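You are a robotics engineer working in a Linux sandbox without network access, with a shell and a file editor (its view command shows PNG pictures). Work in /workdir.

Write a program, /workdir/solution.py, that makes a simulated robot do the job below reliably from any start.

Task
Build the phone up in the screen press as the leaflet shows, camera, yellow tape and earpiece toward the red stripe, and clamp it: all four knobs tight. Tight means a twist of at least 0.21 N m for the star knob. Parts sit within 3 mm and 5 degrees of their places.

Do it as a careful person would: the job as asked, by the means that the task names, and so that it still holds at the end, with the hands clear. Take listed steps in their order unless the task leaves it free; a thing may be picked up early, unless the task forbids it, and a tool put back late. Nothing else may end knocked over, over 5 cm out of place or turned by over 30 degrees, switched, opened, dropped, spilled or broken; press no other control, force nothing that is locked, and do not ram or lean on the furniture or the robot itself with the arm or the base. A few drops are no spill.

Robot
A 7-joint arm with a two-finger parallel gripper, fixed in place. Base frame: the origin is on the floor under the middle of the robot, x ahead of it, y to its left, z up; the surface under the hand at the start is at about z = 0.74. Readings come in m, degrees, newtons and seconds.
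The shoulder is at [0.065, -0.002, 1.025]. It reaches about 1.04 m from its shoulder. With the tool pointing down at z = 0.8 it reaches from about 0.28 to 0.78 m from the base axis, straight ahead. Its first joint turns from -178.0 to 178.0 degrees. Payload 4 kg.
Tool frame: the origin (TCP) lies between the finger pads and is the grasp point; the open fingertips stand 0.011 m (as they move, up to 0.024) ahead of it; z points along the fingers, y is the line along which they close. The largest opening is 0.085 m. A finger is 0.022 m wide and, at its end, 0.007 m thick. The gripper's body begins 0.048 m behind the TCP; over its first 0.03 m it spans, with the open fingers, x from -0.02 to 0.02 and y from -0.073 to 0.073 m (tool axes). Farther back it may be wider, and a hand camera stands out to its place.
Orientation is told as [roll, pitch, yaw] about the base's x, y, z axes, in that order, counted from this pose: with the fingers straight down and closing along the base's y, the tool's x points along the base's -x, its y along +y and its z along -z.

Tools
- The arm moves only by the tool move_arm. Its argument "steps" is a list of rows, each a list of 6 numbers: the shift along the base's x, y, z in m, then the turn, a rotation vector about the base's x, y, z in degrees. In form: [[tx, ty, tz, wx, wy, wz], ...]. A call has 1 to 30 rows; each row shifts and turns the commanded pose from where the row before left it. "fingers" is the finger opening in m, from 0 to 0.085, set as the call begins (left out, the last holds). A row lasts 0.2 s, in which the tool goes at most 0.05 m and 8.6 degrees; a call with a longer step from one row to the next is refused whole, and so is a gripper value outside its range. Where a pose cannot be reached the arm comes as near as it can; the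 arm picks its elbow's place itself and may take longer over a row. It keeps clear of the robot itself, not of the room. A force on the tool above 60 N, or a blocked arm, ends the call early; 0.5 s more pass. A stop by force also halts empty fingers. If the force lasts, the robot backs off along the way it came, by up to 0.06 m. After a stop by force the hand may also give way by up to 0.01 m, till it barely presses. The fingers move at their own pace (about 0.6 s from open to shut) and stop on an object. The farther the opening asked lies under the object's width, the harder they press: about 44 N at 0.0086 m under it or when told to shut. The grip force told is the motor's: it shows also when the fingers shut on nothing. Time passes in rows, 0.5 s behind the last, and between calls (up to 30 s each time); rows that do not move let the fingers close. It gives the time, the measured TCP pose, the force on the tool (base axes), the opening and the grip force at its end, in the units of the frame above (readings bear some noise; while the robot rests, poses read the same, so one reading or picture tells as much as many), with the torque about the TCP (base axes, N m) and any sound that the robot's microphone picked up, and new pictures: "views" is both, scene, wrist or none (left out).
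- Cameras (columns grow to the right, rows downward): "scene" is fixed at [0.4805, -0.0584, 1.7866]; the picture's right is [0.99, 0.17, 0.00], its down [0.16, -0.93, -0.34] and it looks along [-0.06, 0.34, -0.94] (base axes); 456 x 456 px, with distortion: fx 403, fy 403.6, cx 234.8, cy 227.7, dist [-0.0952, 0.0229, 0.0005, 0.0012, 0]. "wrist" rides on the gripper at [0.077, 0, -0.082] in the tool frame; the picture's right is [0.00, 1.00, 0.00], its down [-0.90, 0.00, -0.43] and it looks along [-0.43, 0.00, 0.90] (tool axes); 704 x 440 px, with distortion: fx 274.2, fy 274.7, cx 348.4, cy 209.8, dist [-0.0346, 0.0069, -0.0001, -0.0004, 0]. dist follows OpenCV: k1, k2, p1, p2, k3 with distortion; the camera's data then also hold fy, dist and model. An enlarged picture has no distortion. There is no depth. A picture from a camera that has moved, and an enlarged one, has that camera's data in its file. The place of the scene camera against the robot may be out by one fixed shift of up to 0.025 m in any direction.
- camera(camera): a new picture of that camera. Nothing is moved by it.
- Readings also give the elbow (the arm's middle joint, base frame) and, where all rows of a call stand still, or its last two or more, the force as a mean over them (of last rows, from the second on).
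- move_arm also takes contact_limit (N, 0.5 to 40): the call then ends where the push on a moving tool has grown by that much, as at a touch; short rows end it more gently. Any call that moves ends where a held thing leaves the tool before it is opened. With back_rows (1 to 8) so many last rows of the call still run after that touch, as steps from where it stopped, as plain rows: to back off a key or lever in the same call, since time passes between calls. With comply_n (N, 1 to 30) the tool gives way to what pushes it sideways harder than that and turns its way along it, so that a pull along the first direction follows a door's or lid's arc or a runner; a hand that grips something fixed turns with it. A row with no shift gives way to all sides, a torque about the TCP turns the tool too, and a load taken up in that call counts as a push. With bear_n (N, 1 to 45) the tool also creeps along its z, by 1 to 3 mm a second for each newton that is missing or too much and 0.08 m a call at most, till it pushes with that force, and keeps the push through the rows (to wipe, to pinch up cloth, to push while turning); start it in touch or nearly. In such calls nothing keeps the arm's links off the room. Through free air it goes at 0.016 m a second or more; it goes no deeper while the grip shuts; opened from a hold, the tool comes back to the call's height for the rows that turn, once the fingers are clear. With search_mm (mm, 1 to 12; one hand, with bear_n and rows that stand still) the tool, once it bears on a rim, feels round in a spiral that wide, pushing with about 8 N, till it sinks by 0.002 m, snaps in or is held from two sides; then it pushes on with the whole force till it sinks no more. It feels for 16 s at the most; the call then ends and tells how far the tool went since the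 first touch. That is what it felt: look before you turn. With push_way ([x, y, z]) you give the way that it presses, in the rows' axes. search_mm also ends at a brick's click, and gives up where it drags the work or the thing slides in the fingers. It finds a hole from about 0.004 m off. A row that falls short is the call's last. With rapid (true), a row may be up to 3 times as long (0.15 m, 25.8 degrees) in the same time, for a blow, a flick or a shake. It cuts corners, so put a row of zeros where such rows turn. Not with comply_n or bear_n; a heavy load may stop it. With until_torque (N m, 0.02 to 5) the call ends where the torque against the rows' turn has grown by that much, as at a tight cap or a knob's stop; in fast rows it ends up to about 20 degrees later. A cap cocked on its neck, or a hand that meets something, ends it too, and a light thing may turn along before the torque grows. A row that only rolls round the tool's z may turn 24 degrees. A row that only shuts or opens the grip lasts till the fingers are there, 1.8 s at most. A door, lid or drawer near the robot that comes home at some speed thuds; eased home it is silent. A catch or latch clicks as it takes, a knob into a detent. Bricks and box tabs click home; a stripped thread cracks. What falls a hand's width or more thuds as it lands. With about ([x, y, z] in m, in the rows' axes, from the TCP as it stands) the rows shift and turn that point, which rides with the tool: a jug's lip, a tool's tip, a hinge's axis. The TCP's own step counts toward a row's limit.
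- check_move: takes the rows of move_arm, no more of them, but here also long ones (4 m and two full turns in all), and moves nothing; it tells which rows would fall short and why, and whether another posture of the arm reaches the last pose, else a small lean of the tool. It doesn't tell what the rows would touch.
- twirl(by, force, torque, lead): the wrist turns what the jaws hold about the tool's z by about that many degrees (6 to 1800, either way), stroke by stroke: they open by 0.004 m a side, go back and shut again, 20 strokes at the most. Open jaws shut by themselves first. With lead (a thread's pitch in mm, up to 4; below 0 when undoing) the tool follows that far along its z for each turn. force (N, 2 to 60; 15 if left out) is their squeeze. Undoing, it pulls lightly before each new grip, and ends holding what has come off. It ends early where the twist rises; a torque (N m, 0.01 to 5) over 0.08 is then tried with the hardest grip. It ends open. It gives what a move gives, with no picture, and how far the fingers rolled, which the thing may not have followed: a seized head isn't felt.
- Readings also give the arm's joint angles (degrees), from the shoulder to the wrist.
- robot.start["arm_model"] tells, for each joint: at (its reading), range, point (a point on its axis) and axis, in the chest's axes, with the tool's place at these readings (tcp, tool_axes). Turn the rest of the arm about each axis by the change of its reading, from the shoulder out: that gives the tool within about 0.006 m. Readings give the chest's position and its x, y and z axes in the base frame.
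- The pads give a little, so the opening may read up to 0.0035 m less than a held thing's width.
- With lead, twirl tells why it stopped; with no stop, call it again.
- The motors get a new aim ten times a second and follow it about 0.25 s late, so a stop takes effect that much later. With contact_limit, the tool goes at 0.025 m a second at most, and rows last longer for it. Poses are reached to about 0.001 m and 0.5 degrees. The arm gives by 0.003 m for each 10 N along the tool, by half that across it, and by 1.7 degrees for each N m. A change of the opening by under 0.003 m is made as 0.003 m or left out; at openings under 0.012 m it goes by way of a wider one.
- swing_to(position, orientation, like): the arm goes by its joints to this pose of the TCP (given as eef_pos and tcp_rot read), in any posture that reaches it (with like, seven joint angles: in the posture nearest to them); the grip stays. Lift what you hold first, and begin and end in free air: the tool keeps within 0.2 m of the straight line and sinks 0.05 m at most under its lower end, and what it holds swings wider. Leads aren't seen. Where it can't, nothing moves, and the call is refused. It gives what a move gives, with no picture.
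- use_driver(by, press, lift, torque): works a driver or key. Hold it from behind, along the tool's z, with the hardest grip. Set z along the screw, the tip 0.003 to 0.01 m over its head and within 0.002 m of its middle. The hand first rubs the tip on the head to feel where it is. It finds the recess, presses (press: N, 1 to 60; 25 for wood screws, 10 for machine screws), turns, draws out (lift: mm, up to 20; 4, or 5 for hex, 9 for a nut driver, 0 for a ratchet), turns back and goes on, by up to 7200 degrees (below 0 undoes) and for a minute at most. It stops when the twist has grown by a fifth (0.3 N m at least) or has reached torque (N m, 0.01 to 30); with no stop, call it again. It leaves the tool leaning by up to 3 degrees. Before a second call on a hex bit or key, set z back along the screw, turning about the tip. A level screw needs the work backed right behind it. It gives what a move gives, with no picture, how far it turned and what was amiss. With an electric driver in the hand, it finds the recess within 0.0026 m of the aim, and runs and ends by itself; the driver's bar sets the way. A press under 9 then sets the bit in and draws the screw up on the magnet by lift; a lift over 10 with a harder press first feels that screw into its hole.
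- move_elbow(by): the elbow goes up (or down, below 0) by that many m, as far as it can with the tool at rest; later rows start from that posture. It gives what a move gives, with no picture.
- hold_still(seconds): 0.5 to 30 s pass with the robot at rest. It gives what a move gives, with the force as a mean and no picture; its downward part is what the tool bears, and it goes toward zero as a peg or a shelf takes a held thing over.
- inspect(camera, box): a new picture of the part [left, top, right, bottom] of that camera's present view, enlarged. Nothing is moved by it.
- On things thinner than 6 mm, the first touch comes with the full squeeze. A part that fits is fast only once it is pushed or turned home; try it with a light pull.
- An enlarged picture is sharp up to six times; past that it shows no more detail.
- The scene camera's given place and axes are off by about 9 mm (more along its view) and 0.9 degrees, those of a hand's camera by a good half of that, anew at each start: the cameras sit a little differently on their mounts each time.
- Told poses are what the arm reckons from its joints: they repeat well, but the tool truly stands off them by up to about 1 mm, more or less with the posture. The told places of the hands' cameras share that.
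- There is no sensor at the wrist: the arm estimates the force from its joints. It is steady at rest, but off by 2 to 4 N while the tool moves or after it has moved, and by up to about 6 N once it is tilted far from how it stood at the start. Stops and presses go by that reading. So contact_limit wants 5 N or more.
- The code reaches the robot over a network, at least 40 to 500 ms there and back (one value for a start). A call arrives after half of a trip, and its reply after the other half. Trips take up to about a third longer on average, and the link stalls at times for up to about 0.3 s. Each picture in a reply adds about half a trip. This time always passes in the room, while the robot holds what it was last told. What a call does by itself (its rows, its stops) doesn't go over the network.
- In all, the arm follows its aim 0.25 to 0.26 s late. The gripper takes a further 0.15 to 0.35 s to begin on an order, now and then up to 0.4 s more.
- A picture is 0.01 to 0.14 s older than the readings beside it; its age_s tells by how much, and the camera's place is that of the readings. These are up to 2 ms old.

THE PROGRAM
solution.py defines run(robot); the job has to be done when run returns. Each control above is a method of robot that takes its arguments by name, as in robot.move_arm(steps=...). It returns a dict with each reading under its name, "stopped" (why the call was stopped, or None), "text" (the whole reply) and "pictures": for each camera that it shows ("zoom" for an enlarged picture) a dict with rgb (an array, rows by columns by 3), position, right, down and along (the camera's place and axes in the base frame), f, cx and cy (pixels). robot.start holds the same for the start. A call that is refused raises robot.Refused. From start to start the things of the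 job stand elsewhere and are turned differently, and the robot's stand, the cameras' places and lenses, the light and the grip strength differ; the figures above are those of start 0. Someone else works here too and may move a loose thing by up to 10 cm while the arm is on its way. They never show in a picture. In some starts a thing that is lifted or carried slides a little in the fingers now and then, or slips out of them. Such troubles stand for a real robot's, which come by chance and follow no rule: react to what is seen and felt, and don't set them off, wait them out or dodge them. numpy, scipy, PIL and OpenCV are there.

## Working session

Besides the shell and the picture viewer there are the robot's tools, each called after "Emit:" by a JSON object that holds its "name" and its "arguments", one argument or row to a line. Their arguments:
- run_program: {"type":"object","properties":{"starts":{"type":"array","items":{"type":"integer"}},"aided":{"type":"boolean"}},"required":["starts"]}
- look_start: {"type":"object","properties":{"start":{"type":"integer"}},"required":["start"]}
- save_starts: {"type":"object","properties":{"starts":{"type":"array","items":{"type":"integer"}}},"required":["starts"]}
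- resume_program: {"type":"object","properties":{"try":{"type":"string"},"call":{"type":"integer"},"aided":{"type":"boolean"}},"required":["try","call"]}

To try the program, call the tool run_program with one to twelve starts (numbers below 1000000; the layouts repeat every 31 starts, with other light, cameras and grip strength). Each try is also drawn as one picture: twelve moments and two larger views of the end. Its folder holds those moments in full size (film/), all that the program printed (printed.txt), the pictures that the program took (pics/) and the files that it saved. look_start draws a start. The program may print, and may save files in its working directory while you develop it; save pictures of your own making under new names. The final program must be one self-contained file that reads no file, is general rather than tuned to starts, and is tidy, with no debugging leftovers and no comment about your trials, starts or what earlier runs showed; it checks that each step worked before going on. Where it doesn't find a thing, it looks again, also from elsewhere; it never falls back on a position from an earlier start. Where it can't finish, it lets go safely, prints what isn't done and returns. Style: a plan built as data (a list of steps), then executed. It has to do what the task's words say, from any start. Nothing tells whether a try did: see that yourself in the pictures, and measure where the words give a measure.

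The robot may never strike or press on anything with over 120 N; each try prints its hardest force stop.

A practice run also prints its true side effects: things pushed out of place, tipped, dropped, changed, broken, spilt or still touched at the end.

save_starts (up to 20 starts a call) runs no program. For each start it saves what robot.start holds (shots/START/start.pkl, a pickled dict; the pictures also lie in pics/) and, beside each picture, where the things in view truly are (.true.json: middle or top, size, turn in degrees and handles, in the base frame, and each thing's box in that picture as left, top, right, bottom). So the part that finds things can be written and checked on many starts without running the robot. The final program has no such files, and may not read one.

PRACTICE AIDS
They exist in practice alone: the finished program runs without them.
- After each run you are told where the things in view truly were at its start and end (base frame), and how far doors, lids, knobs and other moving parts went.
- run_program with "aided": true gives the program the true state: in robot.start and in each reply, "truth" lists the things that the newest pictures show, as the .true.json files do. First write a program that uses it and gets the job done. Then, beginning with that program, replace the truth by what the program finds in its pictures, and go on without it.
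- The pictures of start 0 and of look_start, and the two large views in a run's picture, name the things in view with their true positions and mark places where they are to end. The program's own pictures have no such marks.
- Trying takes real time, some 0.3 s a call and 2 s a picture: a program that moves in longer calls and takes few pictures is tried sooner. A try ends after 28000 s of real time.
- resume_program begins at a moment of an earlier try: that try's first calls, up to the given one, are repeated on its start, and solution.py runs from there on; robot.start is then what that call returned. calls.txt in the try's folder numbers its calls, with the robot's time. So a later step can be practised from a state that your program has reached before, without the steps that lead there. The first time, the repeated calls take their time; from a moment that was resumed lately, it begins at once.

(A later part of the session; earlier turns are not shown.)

```bash
cd /workdir && cat src/45_recognise.py src/50_arm.py src/55_grips.py
```

```text
# ---------------------------------------------------------------- how a small part lies

SMALL_PAINTS = {STOP: ('blue',), KNOB: ('plain', 'yellow'), SPACER: ('yellow',)}
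SPINS = {STOP: np.arange(0, 360, 12), KNOB: np.arange(0, 60, 10), SPACER: [0]}

# The ways in which a part rests on a level top: which of its directions is up, and how
# many times, as a rule, it must be set down anew before it can be built in.
RESTS = {
    STOP: [((0, 0, 1), 0), ((-0.48, -0.48, 0.735), 0.3), ((-0.58, 0, 0.815), 0.1), ((0, -0.58, 0.815), 0.1),
           ((1, 0, 0), 1), ((0, 1, 0), 1), ((-1, -1, 0), 1), ((0, 0, -1), 2)],
    KNOB: [((0, 0, 1), 0), ((0, 0, -1), 2), ((0.77, 0, 0.64), 1), ((0.68, 0.39, 0.62), 1),
           ((1, 0, 0), 1), ((0.87, 0.5, 0), 1)],
    SPACER: [((0, 0, 1), 0), ((0, 0, -1), 0), ((1, 0, 0), 1)]}
CENTRES = {STOP: (2.1, 2.1, 5.8), KNOB: (0, 0, 12), SPACER: (0, 0, 5)}


def directions(count):
    """Evenly spread directions."""
    k = np.arange(count) + 0.5
    z, a = 1 - 2 * k / count, k * np.pi * (3 - np.sqrt(5))
    return np.vstack([Z, -Z, np.c_[np.sqrt(1 - z * z) * np.cos(a), np.sqrt(1 - z * z) * np.sin(a), z]])


@lru_cache(maxsize=None)
def attitudes(shape):
    """Evenly spread attitudes of a shape."""
    spins = np.array([turn(Z, spin) for spin in SPINS[shape]])
    return np.vstack([aligning(Z, axis) @ spins for axis in directions(300)])


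@lru_cache(maxsize=None)
def set_downs(shape):
    """Directions to have up as a part is let go.

    Each comes with the set-downs still needed, how far it tumbles, and how far off a worse outcome is.
    """
    first = ups = directions(1000)
    corners = shape.points - np.array(CENTRES[shape]) * MM
    for _ in range(300):
        feet = corners[(ups @ corners.T).argmin(1)]
        ups = unit(ups + 0.01 * unit(feet - (feet * ups).sum(1)[:, None] * ups))
    counts = np.array([rest_of(shape, pose(aligning(up, Z)))[1] for up in ups])
    result = []
    for k in np.r_[0, 1:len(first):2]:
        away = np.degrees(np.arccos(np.clip(first @ first[k], -1, 1)))
        count = counts[away < 14].max()
        result.append((first[k], count, angle(first[k], ups[k]), away[counts > count + 0.45].min(initial=90)))
    return result


def patch(shape, view, near, others):
    """The mask of the part's paint about a place in a picture, or None."""
    shares = paints(view, 1.5)
    mask = sum(shares[..., PAINTS.index(paint)] for paint in SMALL_PAINTS[shape]) > 0.5
    scale = view.scale(near)
    if shape is KNOB:
        mask &= shares[..., PAINTS.index('table')] < 0.9
        grey = view.cover([(solid, T) for solid, T in others if solid.tint != 'red' and T[2, 3] > TABLE_LEVEL + 0.005])
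        mask &= ~grey | (shares[..., PAINTS.index('dim')] + shares[..., PAINTS.index('yellow')] > 0.5)
        mask &= ~view.cover([(solid, T) for solid, T in others if solid.tint in ('dark', 'yellow')])
    mask &= ~view.cover(view.hand)
    mask = cv2.morphologyEx(np.uint8(mask), cv2.MORPH_CLOSE, disc(2.5 * MM * scale))
    mask = cv2.morphologyEx(mask, cv2.MORPH_OPEN, disc((6 if shape is KNOB else 2.5) * MM * scale))
    _, labels, stats, middles = cv2.connectedComponentsWithStats(mask)
    areas = stats[:, 4] / (scale * MM) ** 2
    off = np.linalg.norm(middles - view.project(near), axis=1) / scale
    fitting = [k for k in range(1, len(areas)) if areas[k] > 70 and off[k] < 0.022]
    return labels == min(fitting, key=lambda k: off[k]) if fitting else None


def outline_fit(shape, views, masks, near, turns):
    """For each attitude, the pose whose outlines come closest to the masks; the closest first."""
    normals, limits = [], []
    for view, mask in zip(views, masks):
        rays = view.rays(cv2.convexHull(cv2.findNonZero(np.uint8(mask))))
        sight = unit(rays.mean(0))
        side = aligning(Z, sight) @ circle(0, 0, 1 / MM, 0, 20).T
        slopes = ((rays / (rays @ sight)[:, None]) @ side).max(0)
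        normals.append(unit(side.T - slopes[:, None] * sight))
        limits.append(normals[-1] @ (view.eye - near))
    normals, limits = np.vstack(normals), np.concatenate(limits)
    corners = np.float32(shape.points[ConvexHull(shape.points).vertices] - shape.middle)
    gaps = limits - np.vstack([(np.float32(normals @ some) @ corners.T).max(2)
                               for some in np.array_split(turns, 1 + len(turns) // 300)])
    places = gaps @ normals @ np.linalg.inv(normals.T @ normals + 0.02 * np.eye(3))
    misfit = np.abs(gaps - places @ normals.T).mean(1)
    return [pose(turns[k], near + places[k] - turns[k] @ shape.middle) for k in np.argsort(misfit)[:400]]


def unlike(shape, poses, count, degrees):
    """The first few poses that differ from each other."""
    chosen = []
    for T in poses:
        gaps = (angle(T[:3, 2], other[:3, 2]) if shape is SPACER else apart(T, other)[1] for other in chosen)
        if len(chosen) < count and min(gaps, default=180) > degrees:
            chosen.append(T)
    return chosen


def lowest(shape, T):
    points = apply(T, shape.points)
    return points[points[:, 2].argmin()]


def rest_of(shape, T):
    """The pose nearest to T in which the part would rest, and its count of set-downs."""
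    ups = [(unit(up), count) for up, count in RESTS[shape]]
    if shape is not STOP:
        ups[2:] = [(unit(np.r_[T[2, :2], 0]), 1)]
    up, count = max(ups, key=lambda rest: rest[0] @ T[2, :3])
    R, middle = aligning(T[:3, :3] @ up, Z) @ T[:3, :3], apply(T, shape.middle)
    return pose(R, middle - R @ shape.middle), count


def canonical(shape, T):
    """A spacer looks the same either way up and at any spin: give it its z up and its y level."""
    if shape is not SPACER:
        return T
    R = turn(Z, heading(T[:3, 2] * np.sign(T[2, 2]))) @ turn(Y, min(angle(T[:3, 2], Z), angle(T[:3, 2], -Z)))
    return pose(R, apply(T, shape.middle) - R @ shape.middle)


def likeness(shape, T, views, masks):
    """How well a pose explains the masks and the paints in them, from 0 to 1."""
    shares = []
    for view, mask in zip(views, masks):
        cover = view.cover(placed(shape, T))
        shares.append((cover & mask).sum() / (cover | mask).sum())
        if shape is KNOB:
            star, hub = view.cover(placed(shape, T)[:-1]), view.cover(placed(shape, T)[-1:])
            hub &= True if T[:3, 2] @ (view.eye - apply(T, [0, 0, 8.5 * MM])) < 0 else ~star
            brass = mask & (paints(view, 1.5)[..., PAINTS.index('yellow')] > 0.5)
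            shares[-1] -= 0.5 * (brass ^ hub).sum() / cover.sum()
    return np.mean(shares)


def recognise(shape, views, near, ground, others):
    """The best fit of a small part to enlarged pictures, and its lead over the other ways to lie."""
    seen = [(view, patch(shape, view, near, others)) for view in views]
    seen = [(view, mask) for view, mask in seen if mask is not None]
    if len(seen) < 2:
        return Fit(np.eye(4), 0.0), 0.0
    views, masks = zip(*seen)

    def worth(result):
        foot = lowest(shape, result.T)
        afloat = max(abs(foot[2] - ground(foot)) / MM - 2, 0)
        afloat += 1.5 * (ground(foot) > ground(apply(result.T, shape.middle)))
        return (result.score + likeness(shape, result.T, views, masks)) / 2 - min(0.04 * afloat, 0.2)

    resting, thorough = [], len(views) > 2
    for up, _ in RESTS[shape]:
        turns = np.array([turn(Z, yaw) @ aligning(unit(up), Z) for yaw in range(0, 360, 3)])
        if shape is not STOP and abs(up[2]) == 1:
            turns = turns[:20 if shape is KNOB else 1]
        guesses = unlike(shape, outline_fit(shape, views, masks, near, turns), 10 if shape is KNOB else 2, 7)
        guesses += [pose(R, near - R @ shape.middle) for R in turns[::4] if thorough]
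        for T, level in product(guesses, {ground(near + 8 * MM * way) for way in (X, -X, Y, -Y)}):
            T = shifted(T, Z * (level - lowest(shape, T)[2]))
            resting.append(slide(shape, T, views, 18 if thorough else 7, others))
    resting = sorted(resting, key=lambda result: -result.score)[:30]
    resting.sort(key=lambda result: -result.score - 0.5 * likeness(shape, result.T, views, masks))
    starts = [result.T for result in resting[:8 if thorough else 4]]
    starts += [fit(shape, T, views, (4, 2), belief(T, (6, 6, 6), (40, 40, 40)), others, 0.1).T
               for T in unlike(shape, outline_fit(shape, views, masks, near, attitudes(shape)), 4, 28)]
    fine = [fit(shape, T, views, (1.5, 1, 0.7, 0.4), belief(T, (4, 4, 4), (15, 15, 15)), others, 0.4) for T in starts]
    best, *rest = sorted((Fit(result.T, worth(result)) for result in fine), key=lambda f: -f.score)
    rivals = [other.score for other in rest if 30 < angle(other.T[:3, 2], best.T[:3, 2]) < (150 if shape is SPACER else 181)]
    return best, best.score - max(rivals, default=0)


# ---------------------------------------------------------------- the arm

class Chain:
    """The arm's kinematics, from the model that the robot gives."""

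    def __init__(self, start):
        model = start['arm_model']
        chest = pose(Rotation.from_matrix(np.transpose(start['chest axes'])).as_matrix(), start['chest position'])
        self.at, self.range = np.array(model['at']), np.array(model['range'])
        self.points = apply(chest, model['point'])
        self.axes = unit(np.array(model['axis']) @ chest[:3, :3].T)
        self.tool = chest @ pose(Rotation.from_matrix(np.transpose(model['tool_axes'])).as_matrix(), model['tcp'])
        self.shoulder = np.r_[self.points[0, :2], self.points[1, 2]]
        joints = [self.points[1], self.points[3], self.points[5], self.tool[:3, 3]]
        self.upper, self.fore, self.hand = np.linalg.norm(np.diff(joints, axis=0), axis=1)

    def forward(self, joints):
        T = np.eye(4)
        for point, axis, change in zip(self.points, self.axes, joints - self.at):
            R = turn(axis, change)
            T = T @ pose(R, point - R @ point)
        return T @ self.tool

    @staticmethod
    def way(a, b, step):
        """The joint angles between two postures."""
        return np.linspace(a, b, int(np.abs(b - a).max() / step) + 3)[1:-1]

    def posture(self, T, spare=0):
        """Joint angles for a tool pose with the elbow up, or None. `spare` keeps farther from the arm's limits."""
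        wrist = T[:3, 3] - self.hand * T[:3, 2] - self.shoulder
        span, out = np.linalg.norm(wrist), np.hypot(*wrist[:2])
        if span > self.upper + self.fore - (3 + 4 * spare) * MM or out < 0.165 + 5 * MM * spare:
            return None
        elbow = np.arccos((span ** 2 - self.upper ** 2 - self.fore ** 2) / (2 * self.upper * self.fore))
        lift = np.arctan2(out, wrist[2]) - np.arctan2(self.fore * np.sin(elbow), self.upper + self.fore * np.cos(elbow))
        base, lift, elbow = heading(wrist), np.degrees(lift), np.degrees(elbow)
        R = (turn(Z, base) @ turn(Y, lift + elbow)).T @ T[:3, :3] @ turn(Z, 180)
        bend = angle(R[:, 2], Z)
        joints = np.array([base, lift, 0, elbow, -heading(R[:, 2]), bend, -heading([-R[2, 0], R[2, 1]])])
        margin = np.array([3, 3, 3, 3, 38, 2, 5]) + 2.5 * spare
        inside = (joints > self.range[:, 0] + margin) & (joints < self.range[:, 1] - margin)
        return joints if inside.all() and bend > 12 + 2 * spare else None


def tool_pose(reading):
    return pose(Rotation.from_euler('xyz', reading['tcp_rot'], degrees=True).as_matrix() @ DOWN, reading['eef_pos'])


def rows_between(A, B, step=0.04, spin=8.0):
    d = difference(B, A)
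    row = np.r_[d[:3], np.degrees(d[3:])]
    n = int(max(1, np.ceil(np.linalg.norm(row[:3]) / step), np.ceil(np.linalg.norm(row[3:]) / spin)))
    return [(row / n).tolist()] * n


REST = [0.0] * 6


class Arm:
    """Moves and pictures. `T` is the tool's measured pose and `aim` the commanded one."""

    def __init__(self, robot):
        self.robot, self.chain = robot, Chain(robot.start)
        self.offset, self.mount, self.pairs = np.zeros(6), np.eye(4), []
        self.note(robot.start)
        self.aim = self.T
        self.lens = View(robot.start['pictures']['wrist'])
        self.camera = inv(self.T) @ self.lens.told

    def note(self, reading, still=False):
        self.reading, self.still = reading, still
        self.T = nudged(tool_pose(reading), self.offset)
        self.joints = np.array(reading['joint angles'])
        self.opening = reading['opening']
        self.force = np.array(reading['wrist_force'])
        if 'left the tool' in str(reading.get('stopped')):
            self.aim = self.T
            raise Slip('the part slipped out of the fingers')
        return reading

    def rows(self, rows, **options):
        """Run rows; tells whether they ran to their end."""
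        for first in range(0, len(rows), 30):
            some = rows[first:first + 30]
            self.note(self.robot.move_arm(steps=some, **options))
            for row in some:
                self.aim = nudged(self.aim, np.r_[row[:3], np.radians(row[3:])])
            shift, spin = apart(self.aim, self.T)
            if self.reading['stopped'] or 'bear_n' in options or shift > 8 * MM or spin > 3:
                self.aim = self.T
                return False
        return True

    def line(self, T, step=0.04, **options):
        return self.rows(rows_between(self.aim, T, step) + [REST], **options)

    def shift(self, by, step=0.04, **options):
        return self.line(shifted(self.aim, by), step, **options)

    def fingers(self, opening):
        self.rows([REST] * 2, fingers=float(np.clip(opening, 0, 0.085)))
        for _ in range(4):
            before = self.opening
            self.rows([REST])
            if abs(self.opening - before) < 0.15 * MM:
                break

    def swing(self, T, joints):
        """Go to a pose by the joints, or else by rows along the same way; tells whether it got there."""
        asked = nudged(T, -self.offset)
        orientation = Rotation.from_matrix(asked[:3, :3] @ DOWN).as_euler('xyz', degrees=True)
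        try:
            self.note(self.robot.swing_to(position=asked[:3, 3].tolist(), orientation=orientation.tolist(),
                                          like=joints.tolist()))
        except self.robot.Refused:
            way = [self.aim] + [self.chain.forward(q) for q in self.chain.way(self.joints, joints, 6)] + [T]
            return self.rows(sum(map(rows_between, way, way[1:]), []) + [REST])
        arrived = not self.reading['stopped'] and apart(T, self.T)[0] < 8 * MM
        self.aim = T if arrived else self.T
        return arrived

    def misses(self, T):
        """How far, as seen from above, the fingertips stand off their place at a tool pose."""
        tips = np.array([[-0.02, 0, 0.02], [0.02, 0, 0.02]])
        return max(map(gap, apply(T, tips), apply(self.T, tips)))

    def settle(self, T, within):
        """Come close to a pose. The joints stick, so each try comes in anew by the same short run."""
        sideways = unit(np.cross(Z, T[:3, 3] - self.chain.shoulder))
        aim = T
        for count in range(10):
            away = nudged(aim, np.r_[3 * MM * (sideways + Z), -T[:3, 2] * np.radians(1.2)])
            if not self.rows(rows_between(self.aim, away) + [REST] + rows_between(away, aim) + [REST] * 4):
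                return
            self.still, off = True, difference(T, self.T)
            if self.misses(T) < within * (1 + count / 10) and abs(off[2]) < 0.7 * MM:
                return
            aim = nudged(aim, 0.7 * off * [1, 1, 1, 0, 0, 1])

    def view(self, picture):
        """A picture from the hand. Its camera's place also tells where the tool stands."""
        view = View(picture, self.mount)
        self.pairs.append((tool_pose(self.reading), view.told))
        self.T = view.told @ inv(self.camera)
        view.hand = [(solid, self.T) for solid in hand_solids(self.opening)]
        return view

    def reconcile(self):
        """Find the fixed offset between the tool's readings and the places told for its camera."""
        def errors(d):
            gaps = [difference(nudged(T, d[:6]) @ nudged(self.camera, d[6:]), told) for T, told in self.pairs]
            return np.r_[np.ravel(np.array(gaps) * [1, 1, 1, 0.17, 0.17, 0.17]) / (0.15 * MM),
                         d[:3] / (np.array([1, 1, 0.1]) * MM), d[3:6] / np.radians(0.1)]

        d = least_squares(errors, np.zeros(12), x_scale=MM).x
        self.aim, self.T = (nudged(T, d[:6] - self.offset) for T in (self.aim, self.T))
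        self.offset, self.camera = d[:6], nudged(self.camera, d[6:])

    def rest(self):
        """Wait till the arm has crept to its aim."""
        if not self.still:
            self.note(self.robot.hold_still(seconds=0.6), True)

    def picture(self):
        self.rest()
        return self.view(self.robot.camera(camera='wrist')['pictures']['wrist'])

    def zoom(self, points, border=0.006):
        """An enlarged picture from the hand that shows the points."""
        self.rest()
        self.lens.T = self.T @ self.camera @ self.mount
        pixels = self.lens.project(points)
        extra = border * self.lens.scale(np.mean(points, 0))
        low, high = pixels.min(0) - extra, pixels.max(0) + extra
        size = self.lens.size
        half = size / 2 * np.clip(((high - low) / size).max(), 1 / 6, 0.99)
        middle = np.clip((low + high) / 2, half, size - half)
        box = np.round(np.r_[middle - half, middle + half]).astype(int).tolist()
        return self.view(self.robot.inspect(camera='wrist', box=box)['pictures']['zoom'])

    def looking(self, target, distance, R):
        """The tool pose, turned as R, that has the target at this distance in the picture's middle."""
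        camera = self.camera @ self.mount
        return pose(R, target - R @ (distance * camera[:3, 2] + camera[:3, 3]))


# ---------------------------------------------------------------- how the parts can be held

@dataclass
class Grips:
    """Poses of the tool in a part's frame, the part's width at each and how weak a hold that is."""
    poses: np.ndarray
    widths: np.ndarray
    weakness: np.ndarray

    def __add__(self, other):
        return Grips(*(np.concatenate(pair) for pair in zip(vars(self).values(), vars(other).values())))

    def __getitem__(self, some):
        return Grips(self.poses[some], self.widths[some], self.weakness[some])

    def leans(self, up):
        """How far the tool leans with this direction of the part up."""
        return np.degrees(np.arccos(np.clip(-self.poses[:, :3, 2] @ up, -1, 1)))

    def lowest(self, up, play):
        """The level of the fingertips' lowest corner along this direction, shut or opened by `play`."""
        x, y, z, origin = np.abs(self.poses[:, :3, 0] @ up), np.abs(self.poses[:, :3, 1] @ up), \
            self.poses[:, :3, 2] @ up, self.poses[:, :3, 3] @ up
        return np.minimum(*(origin + z * fingertip(opening) - x * 11 * MM - y * (opening / 2 + 7.5 * MM)
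                            for opening in (self.widths, self.widths + play)))


def grips_at(axis, way, points, width, weakness):
    """The grips that close along `axis`, point along `way` and have the fingertips at the points (mm)."""
    poses = [pose(R, point * MM - way * fingertip(width * MM))
             for R in (np.column_stack([np.cross(y, way), y, way]) for y in (axis, -axis)) for point in points]
    return Grips(np.array(poses).reshape(-1, 4, 4), np.full(len(poses), width * MM), np.tile(weakness, 2))


def slanted_grips(axis, width, corner, across, along, weakness=0.0):
    """Grips from all sides on a patch (mm) that both pads can press."""
    spots = np.array(corner) + [a * np.array(across) + b * np.array(along)
                                for a, b in product(np.linspace(0, 1, 7), np.linspace(0, 1, 13))]
    axis, middle, grips = unit(axis), spots.mean(0), []
    depth, aside = np.array(list(product(np.arange(-1, 10), (0, -3, 3, -6, 6)))).T[:, :, None]
    for way in (turn(axis, spin) @ (-Z if abs(axis[2]) < 0.5 else X) for spin in range(0, 360, 5)):
        side = np.cross(axis, way)
        share = (((spots - middle) @ way < depth - 1) & (np.abs((spots - middle) @ side - aside) < 10.5)).mean(1)
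        cost = weakness + 6 * (1 - share) ** 2 + np.abs(aside[:, 0]) / 8 + np.abs(depth[:, 0] - 7) / 10
        grips.append(grips_at(axis, way, (middle + depth * way + aside * side)[share > 0.3], width, cost[share > 0.3]))
    return sum(grips[1:], grips[0])


def edge_grips(axis, width, length, top, deepest=-6.5, middle=0.0, weakness=0.0):
    """Grips from above on two edges (mm) of a flat part. The deeper, the farther it can slide and still be held."""
    spots = [(aside, tips) for aside in (0, 6, -6, 14, -14, 26, -26, 40, -40) for tips in np.arange(top - 1.5, deepest - 0.1, -0.5)
             if abs(aside) < length / 2 - 6]
    points = np.array([(middle + aside) * np.abs(np.cross(axis, Z)) + tips * Z for aside, tips in spots])
    cost = np.array([weakness + abs(aside) / 10 + abs(top - tips - 11.5) / 2 for aside, tips in spots])
    some = [grips_at(axis, turn(axis, lean) @ -Z, points, width, cost + abs(lean) / 5) for lean in (0, -15, 15)]
    return sum(some[1:], some[0])


@lru_cache(maxsize=None)
def grips_of(shape):
    if shape is STOP:
        return (slanted_grips(Y, 21, (-6, 4.5, 0), (9, 0, 0), (0, 0, 12))
                + slanted_grips(X, 21, (4.5, -6, 0), (0, 9, 0), (0, 0, 12))
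                + slanted_grips((1, -1, 0), 29.7, (4.5, 4.5, 0), (0, 0, 0), (0, 0, 12), 0.5)
                + slanted_grips(Z, 23, (-1.8, -1.8, 2), (3.6, 0, 0), (0, 3.6, 0), 6))
    if shape is SPACER:
        return sum((slanted_grips(turn(Z, spin) @ X, 19, (0, 0, 0), (0, 0, 0), (0, 0, 10))
                    for spin in range(0, 180, 15)), slanted_grips(Z, 10, (-6, -6, 5), (12, 0, 0), (0, 12, 0), 1))
    if shape is KNOB:
        some = [slanted_grips(turn(Z, spin) @ X, 28.5, (0, 0, 9), (0, 0, 0), (0, 0, 10.5)) for spin in range(0, 180, 30)]
        return sum(some[1:], some[0])
    if shape is BOARD:
        return (edge_grips(X, 36.8, 50, 1.2) + edge_grips(Y, 50, 36.8, 1.2, weakness=0.5)
                + edge_grips(Y, 44, 23, 3.9, 1.7, -5))
    if shape is BATTERY:
        return edge_grips(X, 56.4, 50, 4.5) + edge_grips(Y, 50, 56.4, 4.5, weakness=0.5)
    half_x, half_y, top = shape.points.max(0) / MM
    return edge_grips(X, 2 * half_x, 2 * half_y, top) if shape is BAR else edge_grips(Y, 2 * half_y, 2 * half_x, top)
```

```bash
cd /workdir && cat src/58_plan.py src/60_bench.py src/65_move.py
```

```text
# ---------------------------------------------------------------- the job

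ANY_YAW, LEAD = tuple(range(0, 360, 30)), 1.25


@dataclass(eq=False)
class Surveying:
    """The press, the other fixtures and the parts are found."""
    name: str
    tries: int


@dataclass(eq=False)
class Fitting:
    """A step of the leaflet: parts of one shape, and their seats on the press.

    `entry`: how high (mm) over its seat a part first meets anything.
    `margin`: how far (mm) beside its seat it still finds its way in.
    `thread`: how much (mm) of that way it is screwed.
    `push`: the force (N) that takes it down.
    `yaws`: the turns about z that leave it the same.
    `lean`: how far the hand may lean while it sets the part in.
    `guide`: the thing whose edges show where the seat is.
    """
    name: str
    shape: Shape
    seats: list
    entry: float
    margin: float = 1.4
    thread: float = 0.0
    push: float = 6.0
    yaws: tuple = (0,)
    lean: float = 16.0
    guide: Shape = PRESS

    def nearest(self, goal, T):
        """A seat, turned like pose T if the part is round."""
        return goal @ flat(0, 0, 0, heading((inv(goal) @ T)[:3, 0]) if self.yaws is ANY_YAW else 0)


@dataclass(eq=False)
class Clamping:
    """The knobs are turned crosswise, by `turn` degrees a round, till all hold against the round's torque (N m).

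    The later rounds ask for less, since the pads of a weak hand slip on a knob that is well tight.
    """
    name: str
    knobs: Fitting
    turn: float
    torques: tuple


def seat(x, y, z, yaw=0):
    return flat(x * MM, y * MM, z * MM, yaw)


KNOBS = Fitting('star knobs', KNOB, [seat(x, y, 40.1) for x, y in STUDS], 7.4, thread=6.4, push=4, yaws=ANY_YAW, lean=1)
PLAN = [
    Surveying('survey', tries=3),
    Fitting('corner stops', STOP, [seat(x, y, 0, 90 * k) for k, (x, y) in enumerate(HOLES)], 9.5, push=10, lean=23),
    Fitting('housing', HOUSING, [seat(0, 0, 0)], 13.5),
    Fitting('logic board', BOARD, [seat(39.6, 0, 2.2)], 5.8, margin=0.8, guide=HOUSING),
    Fitting('battery', BATTERY, [seat(-12.95, 0, 2.2)], 5.8, margin=0.8, guide=HOUSING),
    Fitting('screen', SCREEN, [seat(0, 0, 8)], 5.5),
    Fitting('pressure pad', PAD, [seat(0, 0, 11.3)], 2.2, yaws=(0, 180)),
    Fitting('clamp bars', BAR, [seat(x, 0, 20.1) for x in (-32, 32)], 27.4, yaws=(0, 180)),
    Fitting('spacers', SPACER, [seat(x, y, 30.1) for x, y in STUDS], 17.4, yaws=ANY_YAW, lean=23),
    KNOBS,
    Clamping('clamp', KNOBS, turn=140, torques=(0.4,) * 2 + (0.31,) * 3 + (0.26,) * 7)]


# ---------------------------------------------------------------- what is known of the bench

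FLAT_PARTS = {HOUSING: 1, BOARD: 1, BATTERY: 1, SCREEN: 1, PAD: 1, BAR: 2}
PHONE_PARTS, SMALL_PARTS = (HOUSING, BOARD, BATTERY, SCREEN, PAD), (STOP, KNOB, SPACER)
BLOBS = {STOP: (6, 110, 1400), KNOB: (10, 190, 1900), SPACER: (3, 130, 1100)}
ROUGH = {STOP: cylinder(0, 0, 15, -12, 12), KNOB: cylinder(0, 0, 17, -12, 14), SPACER: cylinder(0, 0, 12, -12, 6)}


@dataclass(eq=False)
class Thing:
    """A part. Until it is `measured`, a small part's pose tells no more than its place.

    The part with the least `doubt` is taken first.
    """
    shape: Shape
    T: np.ndarray
    measured: bool = False
    doubt: float = 0.0
    fallen: bool = False

    @property
    def rough(self):
        return self.shape in ROUGH and not self.measured

    @property
    def middle(self):
        return self.T[:3, 3] if self.rough else apply(self.T, self.shape.middle)

    @property
    def solids(self):
        return [ROUGH[self.shape]] if self.rough else self.shape.solids


class Bench:
    """The table, the fixtures on it, the loose parts and those that are built in.

    `duds` are places that only seemed to hold a part, and `spots` bare places to set one down on.
    `failed_grips` and `set_downs` are remembered so that a new try goes another way.
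    """

    def __init__(self, shoulder):
        self.shoulder, self.level, self.outline = shoulder, TABLE_LEVEL, None
        self.fixtures, self.loose, self.built = {}, [], []
        self.duds, self.spots, self.failed_grips, self.set_downs = [], [], [], []

    @property
    def press(self):
        return self.fixtures[PRESS]

    def vacant(self, step):
        """The seats of a step that have no part yet."""
        return [T for T in (self.press @ place for place in step.seats)
                if not any(thing.shape is step.shape and gap(thing.T[:3, 3], T[:3, 3]) < 0.02 for thing in self.built)]

    def inland(self, points):
        """How far points lie inside the table's edge."""
        return -(points[..., :2] @ self.outline[:, :2].T + self.outline[:, 2]).max(-1)

    def bodies(self, but=None):
        fixed = [(solid, T) for shape, T in self.fixtures.items() for solid in shape.solids]
        return fixed + [(solid, thing.T) for thing in self.built + self.loose
                        if thing is not but and not thing.rough for solid in thing.solids]

    def firm(self, but=None):
        """The obstacles that must not be touched."""
        result = [Box(pose(p=(0, 0, self.level - 1)), np.array([3, 3, 1.0]))]
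        for shape, T in self.fixtures.items():
            if shape is LEAFLET:
                result += boxes([block(-216, 216, 0, 345, -40, 3)], T @ LEAFLET_LEAN)
                result += boxes([block(-216, 216, 160, 260, 0, 150), block(-216, 216, 10, 260, 0, 6)], T)
            else:
                result += boxes(shape.solids, T)
        for thing in self.built + [thing for thing in self.loose if thing.shape in FLAT_PARTS]:
            if thing is not but:
                result += boxes(thing.solids, thing.T)
        return result

    def movable(self, but=None):
        return [box for thing in self.loose if thing is not but and thing.shape in SMALL_PARTS
                for box in boxes(thing.solids, thing.T)]

    def ground(self, point):
        """The height of what a thing at this place lies on."""
        heights = [self.level]
        supports = [(shape, T) for shape, T in self.fixtures.items() if shape is not LEAFLET]
        supports += [(thing.shape, thing.T) for thing in self.built if thing.shape in FLAT_PARTS]
        for shape, T in supports:
            for box in boxes(shape.solids, T) if gap(T[:3, 3], point) < shape.radius else ():
                if box.half[:2].min() > 8 * MM and (np.abs(apply(inv(box.T), point))[:2] < box.half[:2]).all():
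                    heights.append(box.T[2, 3] + box.half[2])
        return max(heights)

    def chart(self, views, middle, half, cell=2 * MM, height=14 * MM, screens=()):
        """A chart of a place, and which of its cells are free table top."""
        leaflet = placed(LEAFLET, self.fixtures[LEAFLET]) if LEAFLET in self.fixtures else []
        chart = Chart(views, np.r_[middle[:2], self.level + height], half, cell, leaflet + list(screens))
        near = np.linalg.norm((chart.points - self.shoulder)[..., :2], axis=-1) < REACH
        if self.outline is None:
            _, labels, stats, _ = cv2.connectedComponentsWithStats(np.uint8(chart.shares['table'] > 0.6))
            if len(stats) < 2 or stats[1:, 4].max() * cell ** 2 < 0.05:
                raise Trouble('the table is not in sight')
            table = labels == 1 + stats[1:, 4].argmax()
            edge = table & (cv2.erode(np.uint8(table), None, borderValue=0) == 0)
            self.outline = ConvexHull(chart.points[edge][:, :2]).equations
        return chart, near & chart.seen & (self.inland(chart.points) > -12 * MM)

    def find_fixtures(self, views):
        chart, free = self.chart(views, self.shoulder, REACH + 0.1, 2.5 * MM)
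        for shape in (LEAFLET, PRESS, TRAY, RACK):
            T, score = chart.find(shape.pattern, free)
            if score > 0.6 and not (shape is PRESS and PRESS in self.fixtures):
                T[2, 3] = self.level + (PRESS_HEIGHT * MM if shape is PRESS else 0)
                if shape is not PRESS:
                    T = fit(shape, T, views, (10, 5, 2), belief(T, (8, 8, 0.1), (0.01, 0.01, 3)), self.bodies()).T
                self.fixtures[shape] = T
                taken = (T @ flat(0, 0.5), 215, 500) if shape is LEAFLET else (T, 95, 66)
                free &= ~chart.inside(*taken)

    def find_flat(self, shape, chart, free):
        """The likeliest place of a flat part in a chart, or None."""
        for thing in self.built + self.loose:
            if thing.shape in FLAT_PARTS:
                free = free & ~chart.inside(thing.T, *(thing.shape.points.max(0)[:2] / MM))
        T, score = chart.find(shape.pattern, free & (self.inland(chart.points) > 0.02))
        T[2, 3] = self.level + REST_HEIGHT * MM
        return Thing(shape, T) if score > 0.6 else None

    def missing(self, shape):
        """How many parts of a shape are not accounted for."""
        return FLAT_PARTS.get(shape, 4) - sum(thing.shape is shape for thing in self.built + self.loose)

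    def add_blobs(self, shape, chart, paint, ground, bare):
        """List the blobs of paint with the size of a small part and ground around them, as far as parts are missing."""
        core, least, most = BLOBS[shape]
        mask = cv2.morphologyEx(np.uint8(paint > 0.5), cv2.MORPH_OPEN, disc(core * MM / chart.cell))
        count, labels = cv2.connectedComponents(mask)
        found = []
        for blob in (labels == k for k in range(1, count)):
            middle, area = chart.points[blob].mean(0), blob.sum() * (chart.cell / MM) ** 2
            away = np.linalg.norm(chart.points - middle, axis=-1) / MM
            ring = (away > 21) & (away < 27) & bare
            quality = (paint[blob].mean() * ground[ring].sum() / max(ring.sum(), 1)
                       * min(self.inland(middle) / 0.03 + 0.7, 1)
                       * 0.75 ** sum(kind is shape and gap(place, middle) < 0.02 for kind, place in self.duds))
            listed = any(gap(thing.middle, middle) < 17 * MM for thing in self.loose
                         if thing.shape is shape or (thing.shape, shape) == (KNOB, SPACER))
            if least < area < most and away[blob].max() < 35 and quality > 0.35 and not listed:
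                found.append(Thing(shape, flat(*middle[:2], self.ground(middle) + 12 * MM), doubt=1 - quality))
        self.loose += sorted(found, key=lambda thing: thing.doubt)[:max(self.missing(shape), 0)]

    def find_small(self, chart, free):
        """Add the small parts that lie on the table, the tray or the rack."""
        bare = ~chart.inside(self.press, 99, 70) & ~chart.inside(self.press, 118, 15)
        for thing in self.built + self.loose:
            if thing.shape in FLAT_PARTS:
                bare &= ~chart.inside(thing.T, *(thing.shape.points.max(0)[:2] / MM + 4))
        for shape in SMALL_PARTS:
            paint = chart.shares[SMALL_PAINTS[shape][0]] * (free & bare)
            self.add_blobs(shape, chart, paint, chart.shares['ground'] + chart.shares['blue'], bare)

    def find_strays(self, shape, views):
        """Add the small parts of a shape that have fallen on the press or on the parts that wait on the tray."""
        alike = [thing for thing in self.built + self.loose
                 if thing.shape is shape or (thing in self.loose and thing.shape in (HOUSING, BOARD, BATTERY, KNOB))]
        screens = [(solid, thing.T) for thing in alike for solid in thing.solids]
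        for place in (self.fixtures[fixture] for fixture in (PRESS, TRAY) if fixture in self.fixtures):
            if self.missing(shape) > 0:
                chart, free = self.chart(views, place[:3, 3], 0.17, height=0.032, screens=screens)
                paint = chart.shares['dim' if shape is KNOB else SMALL_PAINTS[shape][0]] * free
                self.add_blobs(shape, chart, paint, 0.6 * (1 - paint), free)

    def refresh(self, views, middle, half=0.14):
        """Bring the list of the small parts about a place up to date."""
        for thing in [thing for thing in self.loose if thing.shape in SMALL_PARTS and gap(thing.middle, middle) < half]:
            spot, _ = self.chart(views, thing.middle, 9 * MM, height=thing.middle[2] - self.level)
            if spot.seen.all() and sum(spot.shares[paint] for paint in SMALL_PAINTS[thing.shape]).mean() < 0.25:
                self.loose.remove(thing)
        self.find_small(*self.chart(views, middle, half))

    def find_parts(self, views):
        """List anew all parts that are not built in, and the bare spots to set one down on."""
        chart, free = self.chart(views, self.shoulder, REACH)
        self.loose = []
        for shape in FLAT_PARTS:
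            home = self.fixtures.get(RACK if shape is BAR else TRAY)
            areas = [free] if home is None else [free & chart.inside(home, 150, 150), free]
            for _ in range(self.missing(shape)):
                thing = next(filter(None, (self.find_flat(shape, chart, area) for area in areas)), None)
                self.loose += [thing] if thing else []
        self.find_small(chart, free)
        for shape in {TRAY, RACK} & set(self.fixtures):
            for ledge in boxes(shape.solids[1:], self.fixtures[shape]):
                free &= ~chart.inside(ledge.T, *ledge.half[:2] / MM + 5)
        room = np.maximum(*(cv2.distanceTransform(cv2.medianBlur(np.uint8(free & (chart.shares[paint] > 0.5)), 5),
                                                  cv2.DIST_L2, 5) for paint in ('table', 'wood')))
        self.spots = [(point, space) for point, space in zip(chart.points[::10, ::10].reshape(-1, 3),
                                                             room[::10, ::10].ravel() * chart.cell) if space > 0.03]

    def awkwardness(self, point, space):
        """How bad a place is for a part to lie on, given the free space around it."""
        leaflet = apply(inv(self.fixtures[LEAFLET]), point)[:2] if LEAFLET in self.fixtures else np.ones(2)
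        beside = np.linalg.norm(np.maximum(np.abs(leaflet - [0, 0.13]) - [0.21, 0.13], 0))
        return (abs(gap(point, self.shoulder) - 0.53) * 2 + max(0.08 - space, 0) * 10 + max(0.2 - beside, 0) * 2
                + max(0.12 - self.inland(point), 0) * 3)

    def way_out(self, thing):
        """The short shift that takes a part to a better place, with nothing in its way."""
        body = apply(thing.T, part_skin(thing.shape))
        body = body[body[:, 2] > body[:, 2].min() + 2 * MM]
        tall = [box for box in self.firm(thing) + self.movable(thing) if box.T[2, 3] + box.half[2] > body[:, 2].min()]
        now = clearance(body, tall)

        def cost(way):
            jammed = now - min(clearance(body + share * way, tall) for share in (0.15, 0.4, 0.7))
            return self.awkwardness(thing.middle + way, clearance(body + way, tall, 0.08)) + 200 * max(jammed, 0)

        return min(circle(0, 0, 28, 0, 24), key=cost)

    def bare_spots(self, thing):
        """A few places to set a part down on, with room for the hand on all sides, the best first."""
        def cost(spot):
            point, space = spot
            space = min([space] + [gap(point, other.middle) - other.shape.radius
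                                   for other in self.loose if other is not thing])
            return self.awkwardness(point, space) + 0.3 * gap(point, self.press[:3, 3]) + 0.2 * gap(point, thing.middle)

        chosen = []
        for point, _ in sorted(self.spots, key=cost):
            if len(chosen) < 4 and all(gap(point, other) > 0.05 for other in chosen):
                chosen.append(np.r_[point[:2], self.ground(point)])
        return chosen


# ---------------------------------------------------------------- getting about and looking

OPEN = 0.085


class Scout:
    """Takes the hand about the bench without touching anything, and measures with its camera."""

    def __init__(self, robot):
        self.arm = Arm(robot)
        self.bench = Bench(self.arm.chain.shoulder)
        self.held = None

    def outward(self, point):
        return unit((point - self.bench.shoulder) * [1, 1, 0])

    def hull(self):
        """Points on the hand and on what it holds, in the tool's frame."""
        points = [hand_skin(self.arm.opening)]
        if self.held:
            points.append(apply(self.held.T, part_skin(self.held.shape)))
        return np.vstack(points)

    def aloft(self, azimuth, out=0.52):
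        """A pose high over the bench, with the wrist in the middle of its range."""
        return pose(turn(Z, azimuth - 90) @ DOWN,
                    self.bench.shoulder * [1, 1, 0] + turn(Z, azimuth) @ [out, 0, self.bench.level + 0.3])

    def travel(self, goal):
        """Swing to a pose, by the lowest route that is clear and passes over any part that is not listed."""
        arm, chain = self.arm, self.arm.chain
        points, obstacles = self.hull(), self.bench.firm() + self.bench.movable()

        def room(T):
            at = apply(T, points)
            return np.array([clearance(at, obstacles), at[:, 2].min() - self.bench.level])

        ends = [(T, room(T) - 3 * MM) for T in (arm.T, goal)]

        def clear(a, b, widening):
            for T in map(chain.forward, chain.way(a, b, 2.5)):
                needs = [near + widening * apart(T, end)[0] for end, near in ends]
                if (room(T) < np.min(needs + [[14 * MM, 45 * MM]], 0)).any():
                    return False
            return True

        def raised(T, by):
            options = (shifted(T, by * (Z - back * self.outward(T[:3, 3]))) for back in (0, 0.5, 1, 2))
            return next((T for T in options if chain.posture(T) is not None), T)

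        routes = [[]]
        for by in (0.03, 0.06, 0.1, 0.15):
            routes += [[raised(goal, by)], [raised(arm.T, by)], [raised(arm.T, by), raised(goal, by)]]
        hubs = [self.aloft(heading(self.outward(T[:3, 3])), 0.45) for T in (arm.T, goal)]
        routes += [hubs, [raised(arm.T, 0.08)] + hubs + [raised(goal, 0.08)]]
        for widening, route in product((np.array([0.3, 0.5]), np.array([0.03, 0.2])), routes):
            postures = [chain.posture(T) for T in route + [goal]]
            if all(q is not None for q in postures) and all(
                    clear(a, b, widening) for a, b in zip([arm.joints] + postures, postures)):
                for T, joints in zip(route + [goal], postures):
                    if not arm.swing(T, joints):
                        raise Trouble('the arm was stopped on its way')
                return
        raise Trouble('no clear way for the arm')

    def spread(self):
        """Open the hand wide, so that the fingers hide little."""
        if self.arm.opening < OPEN - 5 * MM:
            self.arm.fingers(OPEN)

    def look_at(self, target, distances, earlier=(), leans=(0, 20, 35)):
        """Go where the empty hand sees the target, from another side than the earlier views did."""
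        arm, out = self.arm, self.outward(target)
        options = []
        for distance, lean, yaw in product(distances, leans, range(-180, 180, 20)):
            T = arm.looking(target, distance, turn(np.cross(out, Z), lean) @ turn(Z, heading(out) + yaw) @ DOWN)
            joints = arm.chain.posture(T, 2)
            if joints is not None:
                eye = (T @ arm.camera)[:3, 3]
                spread = min([angle(eye - target, view.eye - target) for view in earlier] + [48])
                cost = (np.abs(joints - arm.joints).max() / 25 + abs(lean) / 4 + (distance - distances[0]) * 100
                        + max(angle(eye - target, Z) - 35, 0) / 2 - spread / 2)
                options.append((cost, len(options), T, eye))
        points, obstacles = np.vstack([hand_skin(0.02), hand_skin(OPEN)]), self.bench.firm() + self.bench.movable()
        tall = placed(LEAFLET, self.bench.fixtures[LEAFLET]) if LEAFLET in self.bench.fixtures else []
        for _, _, T, eye in sorted(options):
            hidden = any(solid.hides(apply(inv(at), eye), apply(inv(at), [target])).any() for solid, at in tall)
            if not hidden and clearance(apply(T, points), obstacles) > 15 * MM:
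                self.travel(T)
                return self.spread()
        raise Trouble('no place to look from')

    def sweep(self, out=0.52):
        """Pictures from above, to both sides for as far as the table goes."""
        first, views = 18 * round(heading(self.outward(self.arm.T[:3, 3])) / 18), []
        for step in (18, -18):
            for azimuth in np.arange(first + min(step, 0), np.sign(step) * 91, step):
                self.travel(self.aloft(azimuth, out))
                self.spread()
                views.append(self.arm.picture())
                ahead = apply(flat(*self.bench.shoulder[:2], self.bench.level, azimuth - 8 + step / 2),
                              [(r, y, 0) for r in np.arange(0.4, 0.8, 0.02) for y in (-0.02, 0, 0.02)])
                seen = views[-1].sample(paints(views[-1])[..., 0], views[-1].project(ahead)[None])
                if seen.mean() < 0.03 and abs(azimuth - first) > 20:
                    break
        return views

    def calibrate(self):
        """Find the camera's true place on the hand, and the press's, from pictures of the press."""
        arm, bench = self.arm, self.bench
        views, found = [], []
        for leans in ((0, 10, 20),) * 4 + ((25, 30, 15),) * 2 + ((-20, -10, 15),):
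            self.look_at(bench.press[:3, 3], (0.26, 0.3), views, leans)
            views.append(arm.zoom(apply(bench.press, PRESS.points), 0.02))
            starts = (shifted(bench.press, depth * MM * views[-1].T[:3, 2]) for depth in (-14, -7, 0, 7, 14))
            result = best_of(locate(PRESS, T, views[-1:], 24, belief(T, (15, 15, 8), (1, 1, 3))) for T in starts)
            if result.score > 0.75:
                found.append(match(PRESS, result.T, views[-1], 0.6 * MM))
        if len(found) < 4:
            raise Trouble('the press is not seen well enough')

        def errors(d):
            for view in views:
                view.T = view.told @ nudged(arm.mount, d[:6])
            press = nudged(bench.press, d[6:])
            level = press[2, :2] / np.radians(0.01)
            return np.r_[np.concatenate([m.errors(press) * m.weights for m in found]) / (0.3 * MM), level,
                         d[:3] / (5 * MM), d[3:6] / np.radians(0.6)]

        d = least_squares(errors, np.zeros(12), loss='soft_l1', x_scale=MM).x
        arm.mount, bench.fixtures[PRESS] = nudged(arm.mount, d[:6]), levelled(nudged(bench.press, d[6:]))
        bench.level = bench.press[2, 3] - PRESS_HEIGHT * MM

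    def survey(self):
        """Find the fixtures and the parts."""
        arm, bench, views = self.arm, self.bench, []
        for out in (0.52, 0.62, 0.42):
            views += self.sweep(out)
            bench.outline, bench.fixtures = None, {}
            bench.find_fixtures(views)
            if PRESS in bench.fixtures:
                break
        else:
            raise Trouble('the press is not in sight')
        self.calibrate()
        arm.reconcile()
        for view in views:
            view.T = view.told @ arm.mount
        bench.fixtures = {PRESS: bench.press}
        bench.find_fixtures(views)
        bench.find_parts(views)
```

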